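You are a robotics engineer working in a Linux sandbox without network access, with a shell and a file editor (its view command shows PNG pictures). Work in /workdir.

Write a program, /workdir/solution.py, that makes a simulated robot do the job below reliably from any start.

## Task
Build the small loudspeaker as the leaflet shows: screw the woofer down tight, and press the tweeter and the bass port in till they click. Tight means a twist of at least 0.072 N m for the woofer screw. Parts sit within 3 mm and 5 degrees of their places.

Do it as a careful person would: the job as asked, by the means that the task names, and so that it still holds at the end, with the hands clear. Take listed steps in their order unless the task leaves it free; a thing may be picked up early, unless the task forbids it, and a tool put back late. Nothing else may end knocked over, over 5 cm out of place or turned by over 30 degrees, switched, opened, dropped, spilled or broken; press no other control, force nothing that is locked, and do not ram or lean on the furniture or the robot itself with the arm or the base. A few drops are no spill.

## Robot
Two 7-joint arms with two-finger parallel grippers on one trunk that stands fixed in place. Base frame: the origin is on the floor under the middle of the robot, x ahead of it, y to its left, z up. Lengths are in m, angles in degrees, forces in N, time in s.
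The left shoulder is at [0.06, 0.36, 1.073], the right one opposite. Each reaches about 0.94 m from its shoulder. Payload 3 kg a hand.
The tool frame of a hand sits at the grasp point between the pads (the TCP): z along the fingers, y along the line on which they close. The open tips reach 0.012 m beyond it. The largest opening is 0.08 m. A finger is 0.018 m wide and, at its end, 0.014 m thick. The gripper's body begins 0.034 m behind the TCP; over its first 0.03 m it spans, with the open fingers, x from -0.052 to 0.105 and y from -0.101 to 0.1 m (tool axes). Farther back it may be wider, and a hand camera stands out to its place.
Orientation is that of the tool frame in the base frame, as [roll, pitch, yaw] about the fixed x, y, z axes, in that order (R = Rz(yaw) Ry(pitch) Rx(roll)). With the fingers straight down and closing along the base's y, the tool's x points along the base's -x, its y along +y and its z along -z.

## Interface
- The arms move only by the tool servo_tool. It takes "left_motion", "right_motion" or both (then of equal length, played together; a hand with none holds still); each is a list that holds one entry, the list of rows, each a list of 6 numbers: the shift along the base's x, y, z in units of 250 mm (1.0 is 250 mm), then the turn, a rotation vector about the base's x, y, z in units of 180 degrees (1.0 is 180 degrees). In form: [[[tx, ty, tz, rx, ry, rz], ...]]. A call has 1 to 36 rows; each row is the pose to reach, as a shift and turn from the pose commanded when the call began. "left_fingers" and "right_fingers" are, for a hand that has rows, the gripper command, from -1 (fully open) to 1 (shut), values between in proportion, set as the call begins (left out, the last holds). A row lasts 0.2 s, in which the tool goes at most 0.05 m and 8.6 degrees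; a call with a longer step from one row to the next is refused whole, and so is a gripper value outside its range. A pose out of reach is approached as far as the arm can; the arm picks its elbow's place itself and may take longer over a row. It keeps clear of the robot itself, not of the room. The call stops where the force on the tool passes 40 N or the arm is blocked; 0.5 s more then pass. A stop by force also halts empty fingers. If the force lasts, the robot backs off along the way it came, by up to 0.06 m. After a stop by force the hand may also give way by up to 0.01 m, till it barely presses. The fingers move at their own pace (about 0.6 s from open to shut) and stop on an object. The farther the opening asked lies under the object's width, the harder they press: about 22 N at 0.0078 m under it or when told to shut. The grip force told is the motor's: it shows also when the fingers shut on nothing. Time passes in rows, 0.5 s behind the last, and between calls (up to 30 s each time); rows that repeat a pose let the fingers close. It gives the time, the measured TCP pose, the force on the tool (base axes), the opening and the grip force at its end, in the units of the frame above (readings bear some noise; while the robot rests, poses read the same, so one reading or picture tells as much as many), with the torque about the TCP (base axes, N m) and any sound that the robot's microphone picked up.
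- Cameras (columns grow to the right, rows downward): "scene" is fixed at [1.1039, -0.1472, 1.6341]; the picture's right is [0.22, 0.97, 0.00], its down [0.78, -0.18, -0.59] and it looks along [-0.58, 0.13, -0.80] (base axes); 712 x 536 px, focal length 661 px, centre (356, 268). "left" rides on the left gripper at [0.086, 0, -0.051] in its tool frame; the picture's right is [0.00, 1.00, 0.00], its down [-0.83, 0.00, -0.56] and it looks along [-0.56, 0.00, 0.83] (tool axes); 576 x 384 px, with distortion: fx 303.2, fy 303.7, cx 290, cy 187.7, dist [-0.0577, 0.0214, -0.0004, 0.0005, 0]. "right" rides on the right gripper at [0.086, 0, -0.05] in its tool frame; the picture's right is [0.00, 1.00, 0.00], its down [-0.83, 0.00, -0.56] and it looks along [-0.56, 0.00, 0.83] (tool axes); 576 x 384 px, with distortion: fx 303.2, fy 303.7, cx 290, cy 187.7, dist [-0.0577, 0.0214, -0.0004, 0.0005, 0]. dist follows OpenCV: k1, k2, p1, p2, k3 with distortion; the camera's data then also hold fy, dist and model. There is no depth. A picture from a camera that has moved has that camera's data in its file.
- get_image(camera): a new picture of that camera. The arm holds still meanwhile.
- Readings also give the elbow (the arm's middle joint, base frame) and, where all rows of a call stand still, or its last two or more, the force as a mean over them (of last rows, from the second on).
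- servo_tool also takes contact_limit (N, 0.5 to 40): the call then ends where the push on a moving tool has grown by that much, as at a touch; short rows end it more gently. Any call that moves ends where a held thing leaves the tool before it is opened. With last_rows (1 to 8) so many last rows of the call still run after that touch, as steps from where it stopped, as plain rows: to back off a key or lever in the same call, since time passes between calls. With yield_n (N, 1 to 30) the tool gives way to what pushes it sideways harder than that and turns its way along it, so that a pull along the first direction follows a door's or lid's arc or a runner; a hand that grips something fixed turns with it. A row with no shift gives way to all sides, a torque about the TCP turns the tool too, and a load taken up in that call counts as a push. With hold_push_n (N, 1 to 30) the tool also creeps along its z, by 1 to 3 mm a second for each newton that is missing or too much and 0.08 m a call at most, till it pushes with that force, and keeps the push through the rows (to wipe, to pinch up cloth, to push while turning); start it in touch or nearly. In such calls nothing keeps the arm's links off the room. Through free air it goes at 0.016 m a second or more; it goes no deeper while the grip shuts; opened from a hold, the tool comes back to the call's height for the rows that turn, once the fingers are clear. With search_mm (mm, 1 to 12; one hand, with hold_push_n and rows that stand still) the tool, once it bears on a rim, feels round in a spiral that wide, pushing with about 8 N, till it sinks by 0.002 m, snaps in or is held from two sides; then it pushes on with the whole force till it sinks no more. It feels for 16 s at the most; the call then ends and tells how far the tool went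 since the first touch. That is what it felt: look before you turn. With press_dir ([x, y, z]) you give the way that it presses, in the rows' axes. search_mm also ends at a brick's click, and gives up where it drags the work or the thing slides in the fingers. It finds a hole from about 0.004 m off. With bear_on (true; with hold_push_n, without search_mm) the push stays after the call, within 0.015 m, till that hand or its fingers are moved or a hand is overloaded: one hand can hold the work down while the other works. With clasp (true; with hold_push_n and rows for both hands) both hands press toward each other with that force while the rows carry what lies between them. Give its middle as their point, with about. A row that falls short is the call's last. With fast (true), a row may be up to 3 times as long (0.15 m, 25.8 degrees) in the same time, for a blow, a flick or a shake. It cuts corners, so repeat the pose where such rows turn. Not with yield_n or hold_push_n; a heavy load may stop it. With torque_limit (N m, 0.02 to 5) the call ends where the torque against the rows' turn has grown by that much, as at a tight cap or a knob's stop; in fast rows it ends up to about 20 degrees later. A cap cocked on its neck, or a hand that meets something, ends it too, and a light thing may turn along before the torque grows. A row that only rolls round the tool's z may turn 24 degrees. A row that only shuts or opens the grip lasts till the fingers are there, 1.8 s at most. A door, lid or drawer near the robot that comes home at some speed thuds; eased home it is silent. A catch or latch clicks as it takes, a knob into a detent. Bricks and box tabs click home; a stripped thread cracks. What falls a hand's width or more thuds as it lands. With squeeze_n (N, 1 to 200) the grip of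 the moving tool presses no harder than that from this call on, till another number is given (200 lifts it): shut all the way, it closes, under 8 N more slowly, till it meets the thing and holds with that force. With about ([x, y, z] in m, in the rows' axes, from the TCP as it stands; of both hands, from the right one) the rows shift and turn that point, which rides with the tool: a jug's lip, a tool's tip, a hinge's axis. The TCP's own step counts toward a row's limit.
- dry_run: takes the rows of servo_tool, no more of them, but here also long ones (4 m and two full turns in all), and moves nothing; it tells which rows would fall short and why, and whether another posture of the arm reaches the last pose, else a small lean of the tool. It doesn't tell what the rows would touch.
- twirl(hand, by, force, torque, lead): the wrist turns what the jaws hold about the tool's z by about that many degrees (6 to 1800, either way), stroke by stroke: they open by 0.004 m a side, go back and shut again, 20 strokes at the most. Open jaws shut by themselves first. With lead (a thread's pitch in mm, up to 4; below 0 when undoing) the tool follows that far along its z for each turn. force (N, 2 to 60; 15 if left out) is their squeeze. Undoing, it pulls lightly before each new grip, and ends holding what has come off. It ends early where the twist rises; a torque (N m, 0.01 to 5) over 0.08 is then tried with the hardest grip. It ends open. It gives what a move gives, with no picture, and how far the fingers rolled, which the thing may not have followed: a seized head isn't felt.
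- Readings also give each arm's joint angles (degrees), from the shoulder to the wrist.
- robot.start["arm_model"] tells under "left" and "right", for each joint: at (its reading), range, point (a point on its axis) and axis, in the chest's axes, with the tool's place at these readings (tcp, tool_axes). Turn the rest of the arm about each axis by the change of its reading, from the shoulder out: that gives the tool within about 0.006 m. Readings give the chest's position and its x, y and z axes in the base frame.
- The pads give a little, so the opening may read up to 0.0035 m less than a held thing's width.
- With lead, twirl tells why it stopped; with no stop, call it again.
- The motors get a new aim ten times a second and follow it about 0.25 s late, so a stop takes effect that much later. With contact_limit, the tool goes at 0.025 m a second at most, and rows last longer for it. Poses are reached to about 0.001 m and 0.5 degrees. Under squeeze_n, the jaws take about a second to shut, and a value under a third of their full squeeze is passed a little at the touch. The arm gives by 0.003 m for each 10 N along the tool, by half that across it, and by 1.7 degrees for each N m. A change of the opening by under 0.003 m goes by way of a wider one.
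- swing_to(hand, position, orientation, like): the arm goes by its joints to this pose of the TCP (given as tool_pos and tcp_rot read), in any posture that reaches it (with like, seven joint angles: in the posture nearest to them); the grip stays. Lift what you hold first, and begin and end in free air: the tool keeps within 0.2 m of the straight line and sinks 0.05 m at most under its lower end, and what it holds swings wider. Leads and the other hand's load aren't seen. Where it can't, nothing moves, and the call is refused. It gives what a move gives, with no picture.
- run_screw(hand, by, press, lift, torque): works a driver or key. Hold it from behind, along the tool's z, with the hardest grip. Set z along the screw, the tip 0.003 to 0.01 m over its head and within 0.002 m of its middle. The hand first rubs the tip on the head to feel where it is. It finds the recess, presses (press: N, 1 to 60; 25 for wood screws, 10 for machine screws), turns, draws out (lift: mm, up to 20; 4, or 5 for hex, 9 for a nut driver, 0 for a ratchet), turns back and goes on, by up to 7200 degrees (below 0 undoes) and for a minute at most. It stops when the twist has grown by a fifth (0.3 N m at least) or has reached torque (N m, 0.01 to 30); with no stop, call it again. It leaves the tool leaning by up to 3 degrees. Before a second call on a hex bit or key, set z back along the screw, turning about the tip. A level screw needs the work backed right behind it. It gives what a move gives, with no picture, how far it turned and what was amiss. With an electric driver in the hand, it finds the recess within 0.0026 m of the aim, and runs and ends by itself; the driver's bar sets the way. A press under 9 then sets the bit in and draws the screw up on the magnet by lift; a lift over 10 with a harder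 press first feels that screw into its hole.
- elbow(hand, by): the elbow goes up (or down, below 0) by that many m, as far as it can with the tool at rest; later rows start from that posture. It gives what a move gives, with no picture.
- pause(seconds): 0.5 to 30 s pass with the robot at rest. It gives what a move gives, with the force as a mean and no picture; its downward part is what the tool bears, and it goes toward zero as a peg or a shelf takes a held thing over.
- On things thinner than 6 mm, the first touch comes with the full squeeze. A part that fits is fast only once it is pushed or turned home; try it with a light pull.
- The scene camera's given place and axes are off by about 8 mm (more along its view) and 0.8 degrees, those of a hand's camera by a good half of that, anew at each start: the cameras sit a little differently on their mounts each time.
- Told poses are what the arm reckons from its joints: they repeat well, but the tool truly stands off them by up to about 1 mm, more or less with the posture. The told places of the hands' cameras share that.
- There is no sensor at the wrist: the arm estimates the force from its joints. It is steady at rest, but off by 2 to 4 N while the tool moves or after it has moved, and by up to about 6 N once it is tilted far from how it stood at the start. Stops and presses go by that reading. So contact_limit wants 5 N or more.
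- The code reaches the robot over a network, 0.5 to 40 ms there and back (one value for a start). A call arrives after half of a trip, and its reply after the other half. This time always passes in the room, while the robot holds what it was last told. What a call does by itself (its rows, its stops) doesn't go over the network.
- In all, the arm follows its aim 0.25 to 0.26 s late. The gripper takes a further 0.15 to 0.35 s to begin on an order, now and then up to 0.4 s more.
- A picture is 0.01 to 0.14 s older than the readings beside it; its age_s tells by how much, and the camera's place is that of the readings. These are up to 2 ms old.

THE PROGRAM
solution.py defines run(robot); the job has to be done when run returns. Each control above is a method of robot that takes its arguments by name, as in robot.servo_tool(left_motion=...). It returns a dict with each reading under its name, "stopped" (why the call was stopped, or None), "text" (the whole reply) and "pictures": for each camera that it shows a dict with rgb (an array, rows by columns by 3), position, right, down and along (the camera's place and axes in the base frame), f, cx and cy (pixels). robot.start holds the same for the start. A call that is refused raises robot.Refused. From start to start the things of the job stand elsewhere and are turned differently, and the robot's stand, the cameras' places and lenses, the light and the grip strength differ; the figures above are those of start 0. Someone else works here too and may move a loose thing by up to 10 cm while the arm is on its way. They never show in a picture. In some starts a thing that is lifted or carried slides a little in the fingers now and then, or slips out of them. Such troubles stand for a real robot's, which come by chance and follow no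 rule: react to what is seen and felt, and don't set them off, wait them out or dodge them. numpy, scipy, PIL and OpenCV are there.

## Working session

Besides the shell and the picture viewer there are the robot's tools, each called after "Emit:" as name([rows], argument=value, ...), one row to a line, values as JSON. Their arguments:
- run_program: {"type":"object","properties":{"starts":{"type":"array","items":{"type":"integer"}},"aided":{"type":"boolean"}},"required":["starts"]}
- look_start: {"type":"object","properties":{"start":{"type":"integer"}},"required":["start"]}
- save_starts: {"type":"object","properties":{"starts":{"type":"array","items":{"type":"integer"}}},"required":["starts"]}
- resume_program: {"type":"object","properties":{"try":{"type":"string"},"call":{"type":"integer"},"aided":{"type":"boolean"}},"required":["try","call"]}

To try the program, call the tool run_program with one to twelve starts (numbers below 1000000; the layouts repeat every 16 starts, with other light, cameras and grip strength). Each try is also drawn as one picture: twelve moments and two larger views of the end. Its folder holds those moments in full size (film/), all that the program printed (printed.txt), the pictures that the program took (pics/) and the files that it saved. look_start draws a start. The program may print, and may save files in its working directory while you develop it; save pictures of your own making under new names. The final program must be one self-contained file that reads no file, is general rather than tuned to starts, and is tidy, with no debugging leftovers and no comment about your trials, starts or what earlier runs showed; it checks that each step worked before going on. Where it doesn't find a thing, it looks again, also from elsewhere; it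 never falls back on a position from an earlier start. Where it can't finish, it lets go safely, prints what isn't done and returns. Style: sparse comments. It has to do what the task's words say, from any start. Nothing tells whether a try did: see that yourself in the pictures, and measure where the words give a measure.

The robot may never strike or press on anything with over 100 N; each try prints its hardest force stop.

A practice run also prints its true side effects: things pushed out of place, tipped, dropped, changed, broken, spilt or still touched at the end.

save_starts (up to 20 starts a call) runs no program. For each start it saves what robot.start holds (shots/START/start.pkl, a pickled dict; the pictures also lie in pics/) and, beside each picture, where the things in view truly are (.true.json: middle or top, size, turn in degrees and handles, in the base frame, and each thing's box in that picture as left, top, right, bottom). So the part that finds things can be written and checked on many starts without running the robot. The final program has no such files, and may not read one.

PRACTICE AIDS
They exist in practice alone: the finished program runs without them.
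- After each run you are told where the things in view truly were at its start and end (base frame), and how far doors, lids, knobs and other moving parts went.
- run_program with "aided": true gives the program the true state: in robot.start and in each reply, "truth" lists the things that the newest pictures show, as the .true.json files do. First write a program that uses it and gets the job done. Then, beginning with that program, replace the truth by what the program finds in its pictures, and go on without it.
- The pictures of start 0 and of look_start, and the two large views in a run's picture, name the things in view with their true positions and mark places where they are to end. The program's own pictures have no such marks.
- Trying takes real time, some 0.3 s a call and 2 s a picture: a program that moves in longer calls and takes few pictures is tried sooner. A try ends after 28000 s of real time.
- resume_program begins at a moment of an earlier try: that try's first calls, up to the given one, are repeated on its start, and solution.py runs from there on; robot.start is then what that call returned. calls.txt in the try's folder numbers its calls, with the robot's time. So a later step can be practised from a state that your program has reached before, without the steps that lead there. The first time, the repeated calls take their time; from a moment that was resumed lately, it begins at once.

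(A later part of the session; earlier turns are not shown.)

View /tmp/o.png

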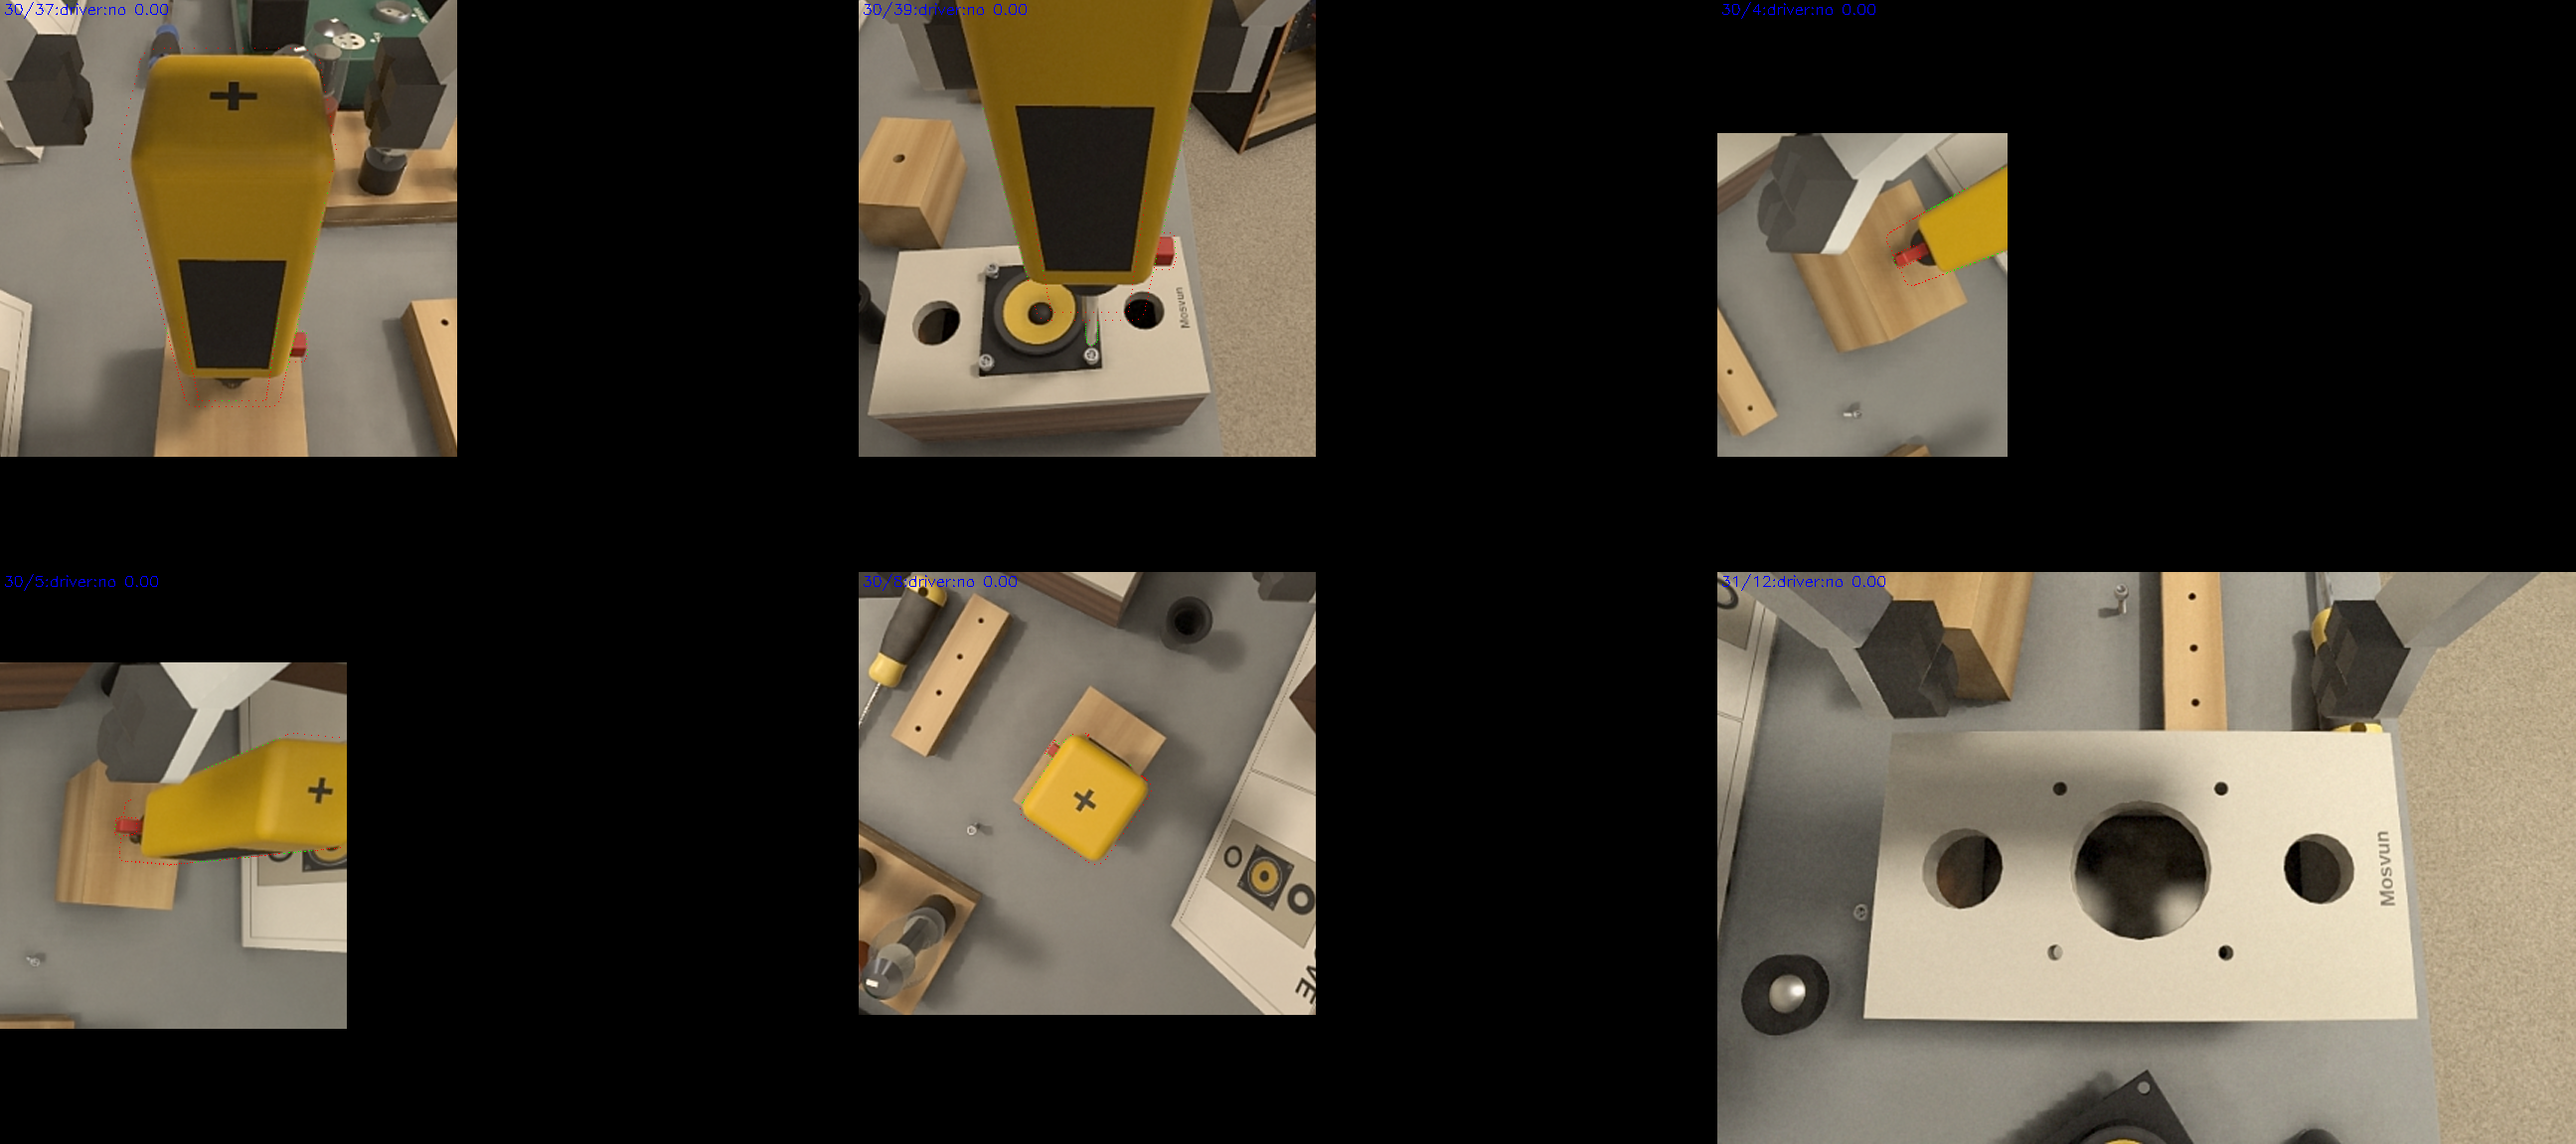

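```bash
cd /workdir && ls && wc -l src/*.py dev/*.py && cat mk.sh && cat src/a_geometry.py
```

```text
__pycache__
dev
mk.sh
pics
runs
shots
solution.py
src
start0
tab.py
   222 src/a_geometry.py
   117 src/b_planning.py
   125 src/c_arm.py
   118 src/d1_looks.py
   187 src/d2_fitting.py
   406 src/e_job.py
    50 dev/aided_eyes.py
    49 dev/base.py
    19 dev/cal.py
    19 dev/cam.py
     6 dev/dbg.py
    42 dev/dims.py
    19 dev/e1.py
    17 dev/e10.py
    18 dev/e11.py
    22 dev/e2.py
     8 dev/e3.py
    23 dev/e4.py
    11 dev/e4b.py
     6 dev/e4c.py
    12 dev/e4d.py
     8 dev/e4e.py
     6 dev/e4f.py
     7 dev/e4g.py
    11 dev/e5.py
    12 dev/e6.py
    13 dev/e7.py
    16 dev/e8.py
    18 dev/e9.py
    42 dev/fake.py
   110 dev/feas.py
    38 dev/feas2.py
    31 dev/harness.py
    14 dev/ortho.py
    11 dev/ov.py
    20 dev/pv.py
    29 dev/t1.py
    47 dev/tw.py
    14 dev/view.py
    38 dev/vis.py
    24 dev/x1.py
  2005 total
#!/bin/bash
cd /workdir
case $1 in
 aided) cat src/[abc]_*.py dev/aided_eyes.py src/e_*.py dev/harness.py > solution.py;;
 dev) cat src/*.py dev/harness.py > solution.py;;
 final) cat src/*.py > solution.py;;
esac
python -m py_compile solution.py && wc -l solution.py
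"""Builds the small loudspeaker: woofer, its four screws, tweeter and bass port."""
import itertools
from dataclasses import dataclass, field, replace

import cv2
import numpy as np
from scipy.optimize import least_squares
from scipy.spatial.transform import Rotation

MM = 0.001
UP = np.array([0.0, 0.0, 1.0])
DOWN = np.diag([-1.0, 1.0, -1.0])


class Trouble(Exception):
    """A step that did not work."""


# ---------------------------------------------------------------- shapes

def turn(yaw=0.0, pitch=0.0, roll=0.0):
    return Rotation.from_euler('ZYX', [yaw, pitch, roll], degrees=True).as_matrix()


def axes(pose):
    """Tool axes of poses given as x, y, z, yaw, pitch, roll; all angles nil is straight down."""
    return Rotation.from_euler('ZYX', np.asarray(pose)[..., 3:], degrees=True).as_matrix() @ DOWN


def shifted(pose, by):
    return pose + np.concatenate([by, np.zeros(np.shape(by))], -1)


def grid(*ranges):
    return np.array(list(itertools.product(*ranges)), float)


def length(v):
    return np.linalg.norm(v, axis=-1)


@dataclass
class Solid:
    """An upright box or cylinder in a thing's frame."""
    middle: np.ndarray
    half: np.ndarray
    round: bool

    def distance(self, points):
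        x, y, z = np.abs(points - self.middle).T
        q = [np.hypot(x, y) - self.half[0]] if self.round else [x - self.half[0], y - self.half[1]]
        q = np.array(q + [z - self.half[2]])
        return np.sqrt((np.maximum(q, 0) ** 2).sum(0)) + np.minimum(q.max(0), 0)

    def rim(self):
        a, b = (np.linspace(-h, h, int(h / 0.004) + 2) for h in self.half[:2])
        if self.round:
            angles = np.linspace(0, 2 * np.pi, 3 * len(a) + 2, endpoint=False)
            ring = self.half[0] * np.c_[np.cos(angles), np.sin(angles)]
        else:
            ring = np.vstack([grid(a, b[[0, -1]]), grid(a[[0, -1]], b)])
        return self.middle + np.c_[ring, np.zeros(len(ring))]

    def surface(self):
        heights = np.linspace(-1, 1, int(self.half[2] / 0.004) + 2) * self.half[2]
        return np.vstack([self.rim() + UP * z for z in heights])


def box(x, y, low, high, at=(0, 0)):
    return Solid(np.array([*at, (low + high) / 2]) * MM, np.array([x, y, high - low]) * MM / 2, False)


def cylinder(across, low, high):
    return replace(box(across, across, low, high), round=True)


CORNERS = grid(*[(-1, 1)] * 3)
SOLIDS = {
    'cabinet': [box(110, 200, 0, 100)],
    'woofer': [cylinder(38, 0, 16), cylinder(48, 16, 34), box(74, 74, 34, 37), cylinder(58, 37, 46)],
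    'tweeter': [cylinder(28, 0, 13), cylinder(42, 13, 25)],
    'port': [cylinder(25, 0, 60), cylinder(36, 60, 65)],
    'screw': [cylinder(4, 0, 16), cylinder(8.5, 16, 20)],
    'driver': [cylinder(6, 0, 70), cylinder(22, 70, 86), box(16, 52, 96, 108), box(42, 42, 86, 220)],
    'stand': [box(105, 70, 0, 70)],
    'block': [box(144, 36, 0, 24)],
    'hand driver': [box(108, 34, 0, 31), box(100, 8, 8, 20, (100, 0))],
    'rack': [box(118, 222, 0, 18), box(118, 206, 18, 140)],
    'leaflet': [box(426, 308, -200, 0, (0, 154))],
    'table': [box(1400, 2000, -60, 0)],
    'wall': [box(4000, 1000, -1000, 1000, (0, 500))],
}


@dataclass(eq=False)
class Thing:
    kind: str
    p: np.ndarray
    R: np.ndarray = field(default_factory=turn)

    def world(self, points):
        return np.asarray(points) @ self.R.T + self.p

    def distance(self, points):
        local = (points - self.p) @ self.R
        return np.min([solid.distance(local) for solid in SOLIDS[self.kind]], 0)

    def surface(self):
        return self.world(np.vstack([solid.surface() for solid in SOLIDS[self.kind]]))

    def outline(self):
        """Points round its footprint, a little above the table, as balls."""
        points = self.world(np.vstack([solid.rim() for solid in SOLIDS[self.kind]]))
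        return as_balls(points * [1, 1, 0] + UP * (self.p[2] + 0.012))

    def bounds(self):
        corners = self.world(np.vstack([s.middle + CORNERS * s.half for s in SOLIDS[self.kind]]))
        return corners.min(0), corners.max(0)

    def within(self, p, R):
        """The same thing, told in the frame p, R."""
        return Thing(self.kind, (self.p - p) @ R, R.T @ self.R)

    def carried(self, p, R):
        return Thing(self.kind, R @ self.p + p, R @ self.R)

    @property
    def yaw(self):
        return np.degrees(np.arctan2(self.R[1, 0], self.R[0, 0]))

    @property
    def tilt(self):
        return np.degrees(np.arccos(np.clip(self.R[2, 2], -1, 1)))


def clearance(balls, things, far=0.02):
    """Least gap between sets of balls (..., n, 4) and the things."""
    flat = balls.reshape(-1, 4)
    x, y, z, r = np.ascontiguousarray(flat.T)
    reach = r + far
    gap = np.full(len(flat), far)
    for thing in things:
        low, high = thing.bounds()
        near = np.flatnonzero((z - reach < high[2]) & (x + reach > low[0]) & (x - reach < high[0])
                              & (y + reach > low[1]) & (y - reach < high[1]))
        if len(near):
            gap[near] = np.minimum(gap[near], thing.distance(flat[near, :3]) - r[near])
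    return gap.reshape(balls.shape[:-1]).min(-1)


def as_balls(points, radius=0.0):
    return np.concatenate([points, np.broadcast_to(radius, points.shape[:-1])[..., None]], -1)


def posed(balls, poses):
    """Balls of the tool frame at each of the poses."""
    poses = np.atleast_2d(poses)
    return as_balls(balls[:, :3] @ axes(poses).transpose(0, 2, 1) + poses[:, None, :3], balls[:, 3])


def hand_balls(opening):
    w = opening / 2 / MM
    rods = [((6, w + 3, 9), (6, w + 3, -3), 3), ((6, w + 11, 9), (6, w + 11, -3), 3),
            ((5, w + 12, -8), (5, w + 20, -24), 6), ((5, w + 20, -24), (5, w + 20, -32), 6),
            ((12, 4, -43), (12, 94, -43), 8), ((12, 92, -50), (15, 92, -106), 11)]
    rods = [(np.multiply(a, s), np.multiply(b, s), r) for a, b, r in rods
            for s in itertools.product((-1, 1), (-1, 1), (1,))]
    rods += [((0, -78, -62), (0, 78, -62), 25), ((0, -76, -92), (0, 76, -92), 28),
             ((0, 0, -140), (0, 0, -220), 52), ((0, -70, -132), (0, 70, -132), 25),
             ((30, 0, -84), (80, 0, -70), 12)]
    for y in (-9, 9):
        rods += [((-44, y, -54), (-44, y, -80), 8), ((-44, y, -54), (-26, y, -54), 8),
                 ((80, y, -64), (94, y, -54), 7), ((94, y, -54), (105, y, -70), 7)]
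    balls = []
    for a, b, r in rods:
        count = int(length(np.subtract(a, b)) / max(r * 0.8, 4)) + 2
        balls.append(as_balls(np.linspace(a, b, count), r))
    return np.vstack(balls) * MM


# ---------------------------------------------------------------- kinematics

class Chain:
    def __init__(self, model, chest):
        self.rest = np.radians(model['at'])
        self.limits = np.radians(model['range']) + np.radians([4, -4])
        self.limits[3, 0] = np.radians(38)
        self.points = np.array(model['point']) + chest
        self.axes = np.array(model['axis']) / length(model['axis'])[:, None]
        self.tcp = np.array(model['tcp']) + chest
        self.R = np.array(model['tool_axes']).T

    def forward(self, q):
        R, t = np.tile(np.eye(3), (len(q), 1, 1)), np.zeros((len(q), 3))
        points, hinges = [], []
        for j, (point, axis) in enumerate(zip(self.points, self.axes)):
            points.append(R @ point + t)
            hinges.append(R @ axis)
            R = R @ Rotation.from_rotvec(np.outer(q[:, j] - self.rest[j], axis)).as_matrix()
            t = points[-1] - R @ point
        return R @ self.tcp + t, R @ self.R, np.stack(points, 1), np.stack(hinges, 1)

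    def solve(self, poses, q, pose):
        """Joints that the arm takes on its way from q at pose to each of the poses, and which it reaches."""
        q = np.tile(q, (len(poses), 1))
        for share in np.minimum(np.arange(1, 25) / 14, 1):
            aim = pose + (poses - pose) * share
            p, R, points, hinges = self.forward(q)
            error = np.c_[aim[:, :3] - p, 0.3 * Rotation.from_matrix(axes(aim) @ R.transpose(0, 2, 1)).as_rotvec()]
            J = np.concatenate([np.cross(hinges, p[:, None] - points), 0.3 * hinges], 2)
            step = (J @ np.linalg.solve(J.transpose(0, 2, 1) @ J + 3e-4 * np.eye(6), error[..., None]))[..., 0]
            step *= np.minimum(1, 0.5 / np.abs(step).max(1).clip(1e-9))[:, None]
            q = np.clip(q + step, *self.limits.T)
        return q, length(error) < 0.7 * MM

    def balls(self, q):
        _, _, points, hinges = self.forward(q)
        wrist, side = points[:, 5], -np.sign(self.points[0, 1]) * hinges[:, 5]
        back = hinges[:, 4] * np.sign((hinges[:, 4] * (points[:, 3] - wrist)).sum(1))[:, None]
        spots = [(0, 0, 55), (50, 0, 55), (85, 0, 50), (90, 70, 45), (70, 140, 45), (20, 210, 65), (0, 280, 65)]
        centres = [wrist + (a * side + b * back) * MM for a, b, _ in spots] + [points[:, 3], points[:, 2]]
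        return as_balls(np.stack(centres, 1), np.array([r for *_, r in spots] + [85, 85]) * MM)
```

```bash
cd /workdir && cat src/b_planning.py src/c_arm.py
```

```text
# ---------------------------------------------------------------- planning

@dataclass
class Grip:
    """Where the fingers take a kind of thing (mm) and how far the hand may lean (degrees)."""
    point: tuple
    width: float
    opening: float
    depths: tuple
    pitch: float
    skew: float
    across: tuple = ()
    along: tuple = (0,)


GRIPS = {
    'woofer': Grip((0, 0, 42), 58, 76, (8.5,), 0, 0),
    'tweeter': Grip((0, 0, 19), 42, 58, (5,), 30, 0),
    'port': Grip((0, 0, 62), 36, 50, (3,), 30, 0),
    'screw': Grip((0, 0, 18), 8.5, 19, (5.5, 8), 50, 24, (), (0, -3.5, 3.5)),
    'driver': Grip((0, 0, 194), 42, 64, (0,), 0, 0, (0, 90)),
    'block': Grip((0, 0, 17), 36, 48, (6,), 30, 8, (0,), (0, -30, 30, -55, 55)),
    'cabinet': Grip((0, 89.7, 94), 20.5, 30, (3,), 20, 0, (0,)),
}
SAFE = 4 * MM
HOVER = np.array([0, 0, 0.03])
EYE = np.array([0.086, 0.0, -0.05])


def effort(poses):
    return (poses[:, 4] / 40) ** 2 + (poses[:, 5] / 16) ** 2


def grasps(thing):
    """Poses from which the fingers can close on a thing, and what speaks against each."""
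    grip = GRIPS[thing.kind]
    pitches = [p for p in range(-40, 51, 5) if abs(p) <= grip.pitch]
    rolls = [r for r in range(-24, 25, 8) if abs(r) <= grip.skew]
    yaws = [a + b for a in grip.across for b in (0, 180)] or range(0, 360, 10)
    along, depth, yaw, pitch, roll = grid(grip.along, grip.depths, np.add(yaws, thing.yaw), pitches, rolls).T
    aside = np.c_[np.cos(np.radians(yaw)), np.sin(np.radians(yaw)), 0 * yaw] * along[:, None]
    poses = np.c_[thing.world(np.array(grip.point) * MM) + aside * MM, yaw, pitch, roll]
    poses = shifted(poses, -axes(poses)[:, :, 2] * depth[:, None] * MM)
    return poses, effort(poses) + 0.2 * (depth - grip.depths[0]) + np.abs(along) / max(*grip.along, 1)


def choose(arms, poses, costs, balls, things, table, watch=None, count=1):
    """The best of the poses that an arm reaches without touching anything: (arm, pose) pairs."""
    order = np.argsort(costs, kind='stable')
    found = []
    for start in range(0, len(order), 400):
        chunk = order[start:start + 400]
        if len(found) >= count and costs[chunk[0]] > found[count - 1][0]:
            break
        for sparse in (7, 1):
            placed = posed(balls[::sparse], poses[chunk])
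            gap = np.minimum(clearance(placed, things, 0.012), clearance(placed, [table]) + 2.5 * MM)
            chunk, gap = chunk[gap >= SAFE], gap[gap >= SAFE]
            if not len(chunk):
                break
        if len(chunk) and watch is not None:
            eyes = posed(as_balls(EYE[None]), shifted(poses[chunk], HOVER))[:, 0, :3]
            seen = clearance(as_balls(np.linspace(watch, eyes, 24, axis=1)), things) > 3 * MM
            chunk, gap = chunk[seen], gap[seen]
        for arm in arms if len(chunk) else ():
            own = arm.unwound(poses[chunk])
            strain = arm.strain(own, things + [table])
            total = costs[chunk] + (0.012 - gap) / (3 * MM) + strain + np.abs(own[:, 3] - arm.pose[3]) / 600
            found += [(t, arm, pose) for t, pose in zip(total, own) if np.isfinite(t)]
        found.sort(key=lambda entry: entry[0])
    return [entry[1:] for entry in found[:count]]


def between(a, b, step=0.01, degrees=4.0):
    count = int(max(length(b[:3] - a[:3]) / step, length(b[3:] - a[3:]) / degrees)) + 1
    return np.linspace(a, b, count + 1)[1:]


def route(arm, goal, balls, things):
    """Corners of the lowest free way to a pose: straight up, across, straight down."""
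    start = arm.pose
    middle = (start + goal) / 2
    toward = arm.chain.points[0] - middle[:3]
    detours = [[], [shifted(middle, toward * [0.2, 0.2, 0]) * [1, 1, 1, 1, 0, 0]],
               [shifted(start, toward * [0.25, 0.25, 0])], [shifted(goal, toward * [0.25, 0.25, 0])]]
    for detour in detours:
        for height in np.arange(min(start[2], goal[2]), 1.26, 0.015):
            corners = [np.r_[c[:2], max(c[2], height), c[3:]] for c in (start, *detour, goal)]
            way = np.vstack([between(a, b) for a, b in zip(corners, corners[1:])])
            if clearance(posed(balls, way), things).min() < 0.012:
                continue
            if np.isfinite(arm.strain(np.vstack([corners, way[::3]]), things)).all():
                return corners + [goal]
    raise Trouble('no free way for the %s arm' % arm.side)


def placings(held, pose, spot, yaws):
    """Tool poses that stand a held thing upright on a spot, turned to each of the yaws."""
    thing = held.carried(pose[:3], axes(pose))
    lean = np.cross(thing.R[:, 2], UP)
    level = Rotation.from_rotvec(lean / max(length(lean), 1e-9) * np.radians(thing.tilt)).as_matrix()
    upright = replace(thing, R=level @ thing.R)
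    R = np.array([turn(yaw - upright.yaw) @ level @ axes(pose) for yaw in yaws])
    return np.c_[spot - R @ held.p, Rotation.from_matrix(R @ DOWN).as_euler('ZYX', degrees=True)]


def viewing(eye, yaw, pitch):
    """The tool pose that puts the hand's camera at a place."""
    pose = np.r_[eye, yaw, pitch, 0.0]
    return shifted(pose, -axes(pose) @ EYE)


def viewing_point(point, distance, yaw, pitch):
    along = axes([0, 0, 0, yaw, pitch, 0]) @ [-0.56, 0, 0.83]
    return viewing(point - distance * along, yaw, pitch)


# ---------------------------------------------------------------- the arms

class Arm:
    def __init__(self, robot, side, readings):
        self.robot, self.side, self.readings = robot, side, readings
        self.sign = 1 if side == 'left' else -1
        self.chain = Chain(robot.start['arm_model'][side], np.array(robot.start['chest position']))
        self.held = None

    def read(self, name):
        return np.array(self.readings['%s_%s' % (self.side, name)], float)

    @property
    def pose(self):
        R = Rotation.from_euler('xyz', self.read('tcp_rot'), degrees=True).as_matrix()
        angles = Rotation.from_matrix(R @ DOWN).as_euler('ZYX', degrees=True)
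        return self.unwound(np.r_[self.read('tool_pos'), angles])

    @property
    def joints(self):
        return np.radians(self.read('joint angles'))

    def unwound(self, poses):
        """The same poses with the yaw inside the wrist's range."""
        poses = np.array(poses, float)
        low = -180 - 85 * self.sign
        poses[..., 3] = (poses[..., 3] - low) % 360 + low
        return poses

    def strain(self, poses, things):
        """How awkward each pose is; infinite where it is out of reach or the arm would touch."""
        q, reached = self.chain.solve(poses, self.joints, self.pose)
        spare = np.degrees(np.minimum(q - self.chain.limits[:, 0], self.chain.limits[:, 1] - q)).min(1)
        bend = np.degrees(np.abs(q[:, 5]))
        gap = clearance(self.chain.balls(q), things, 0.03)
        cost = np.maximum(0, 12 - spare) / 8 + np.maximum(0, 20 - bend) / 8 + (0.03 - gap) / 0.015
        cost += (q[:, 2] / 0.9) ** 2 + np.maximum(0, 0.1 - self.sign * poses[:, 1]) * 2 + 0.3 * (self.sign > 0)
        return np.where(reached & (gap > SAFE), cost, np.inf)

    @property
    def opening(self):
        return float(self.read('grip_width'))

    @property
    def load(self):
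        """What the hand holds, in the base frame."""
        return self.held.carried(self.pose[:3], axes(self.pose))

    def balls(self):
        return np.vstack([hand_balls(self.opening)] + ([as_balls(self.held.surface())] if self.held else []))

    def servo(self, poses, opening=None, **options):
        start, poses = self.pose, np.atleast_2d(poses)
        turns = Rotation.from_matrix(axes(poses) @ axes(start).T).as_rotvec() / np.pi
        options[self.side + '_motion'] = [np.c_[(poses[:, :3] - start[:3]) / 0.25, turns].tolist()]
        if opening is not None:
            options[self.side + '_fingers'] = float(np.clip(1 - opening / 0.04, -1, 1))
        reply = self.robot.servo_tool(**options)
        self.readings.update(reply)
        if self.held and (self.opening < 2 * MM or 'left the tool' in str(reply['stopped'])):
            kind, self.held = self.held.kind, None
            raise Trouble('the %s left the fingers' % kind)
        return reply

    def move(self, *corners, step=0.04, opening=None):
        rows, last = [], self.pose
        for corner in corners:
            if length(corner - last) > 1e-4:
                rows += [*between(last, corner, step, 6.3), corner]
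            last = corner
        rows = rows[:-1] or [last]
        for first in range(0, len(rows), 26):
            stopped = self.servo(rows[first:first + 26], opening)['stopped']
            if stopped:
                raise Trouble('the %s arm was stopped: %s' % (self.side, stopped))
        if length(self.pose[:3] - last[:3]) > 6 * MM or length(self.pose[3:] - last[3:]) > 4:
            raise Trouble('the %s arm fell short' % self.side)

    def straighten(self):
        """Brings the elbow back over the shoulder."""
        if abs(self.joints[2]) > np.radians(10):
            plain = self.chain.solve(self.pose[None], np.radians([0, -10, 0, 110, 0, 80, 0]), self.pose)[0][0]
            self.readings.update(self.robot.swing_to(
                hand=self.side, position=self.read('tool_pos').tolist(), orientation=self.read('tcp_rot').tolist(),
                like=np.degrees(plain).tolist()))

    def rise(self, by, step=0.015):
        self.servo(between(self.pose, shifted(self.pose, UP * by), step))

    def sink(self, spot, stages=3):
        """Brings the foot of the held thing down to a spot in steps, each taking up the last one's error."""
        for z in np.linspace(self.load.p[2], spot[2], stages + 1)[1:]:
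            error = np.r_[spot[:2], z] - self.load.p
            if length(error[:2]) < 0.3 * MM:
                error[:2] = 0
            self.servo(between(self.pose, shifted(self.pose, error), 4 * MM))

    def feel(self, by, step=1.2 * MM, limit=7.0):
        """Shifts the hand until something is in the way; tells whether it got all the way."""
        goal = self.pose[:3] + by
        for _ in range(6):
            start = self.pose
            stopped = self.servo(between(start, shifted(start, by), max(step, length(by) / 34)),
                                 contact_limit=limit)['stopped']
            by = UP * (goal[2] - self.pose[2])
            if -by[2] < (0.5 if stopped else 1.8) * MM:
                return True
            if not stopped or 'passed its limit' in stopped or start[2] - self.pose[2] < 0.4 * MM:
                break
        return False

    def fingers(self, opening):
        for _ in range(3):
            before = self.opening
            self.servo([self.pose] * 5, opening)
            if abs(self.opening - opening) < MM or opening == 0 and self.read('grasp_force') > 12 \
                    and abs(self.opening - before) < 0.5 * MM:
                break

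    def picture(self):
        reply = self.robot.get_image(camera=self.side)
        self.readings.update(reply)
        return reply['pictures'][self.side]
```

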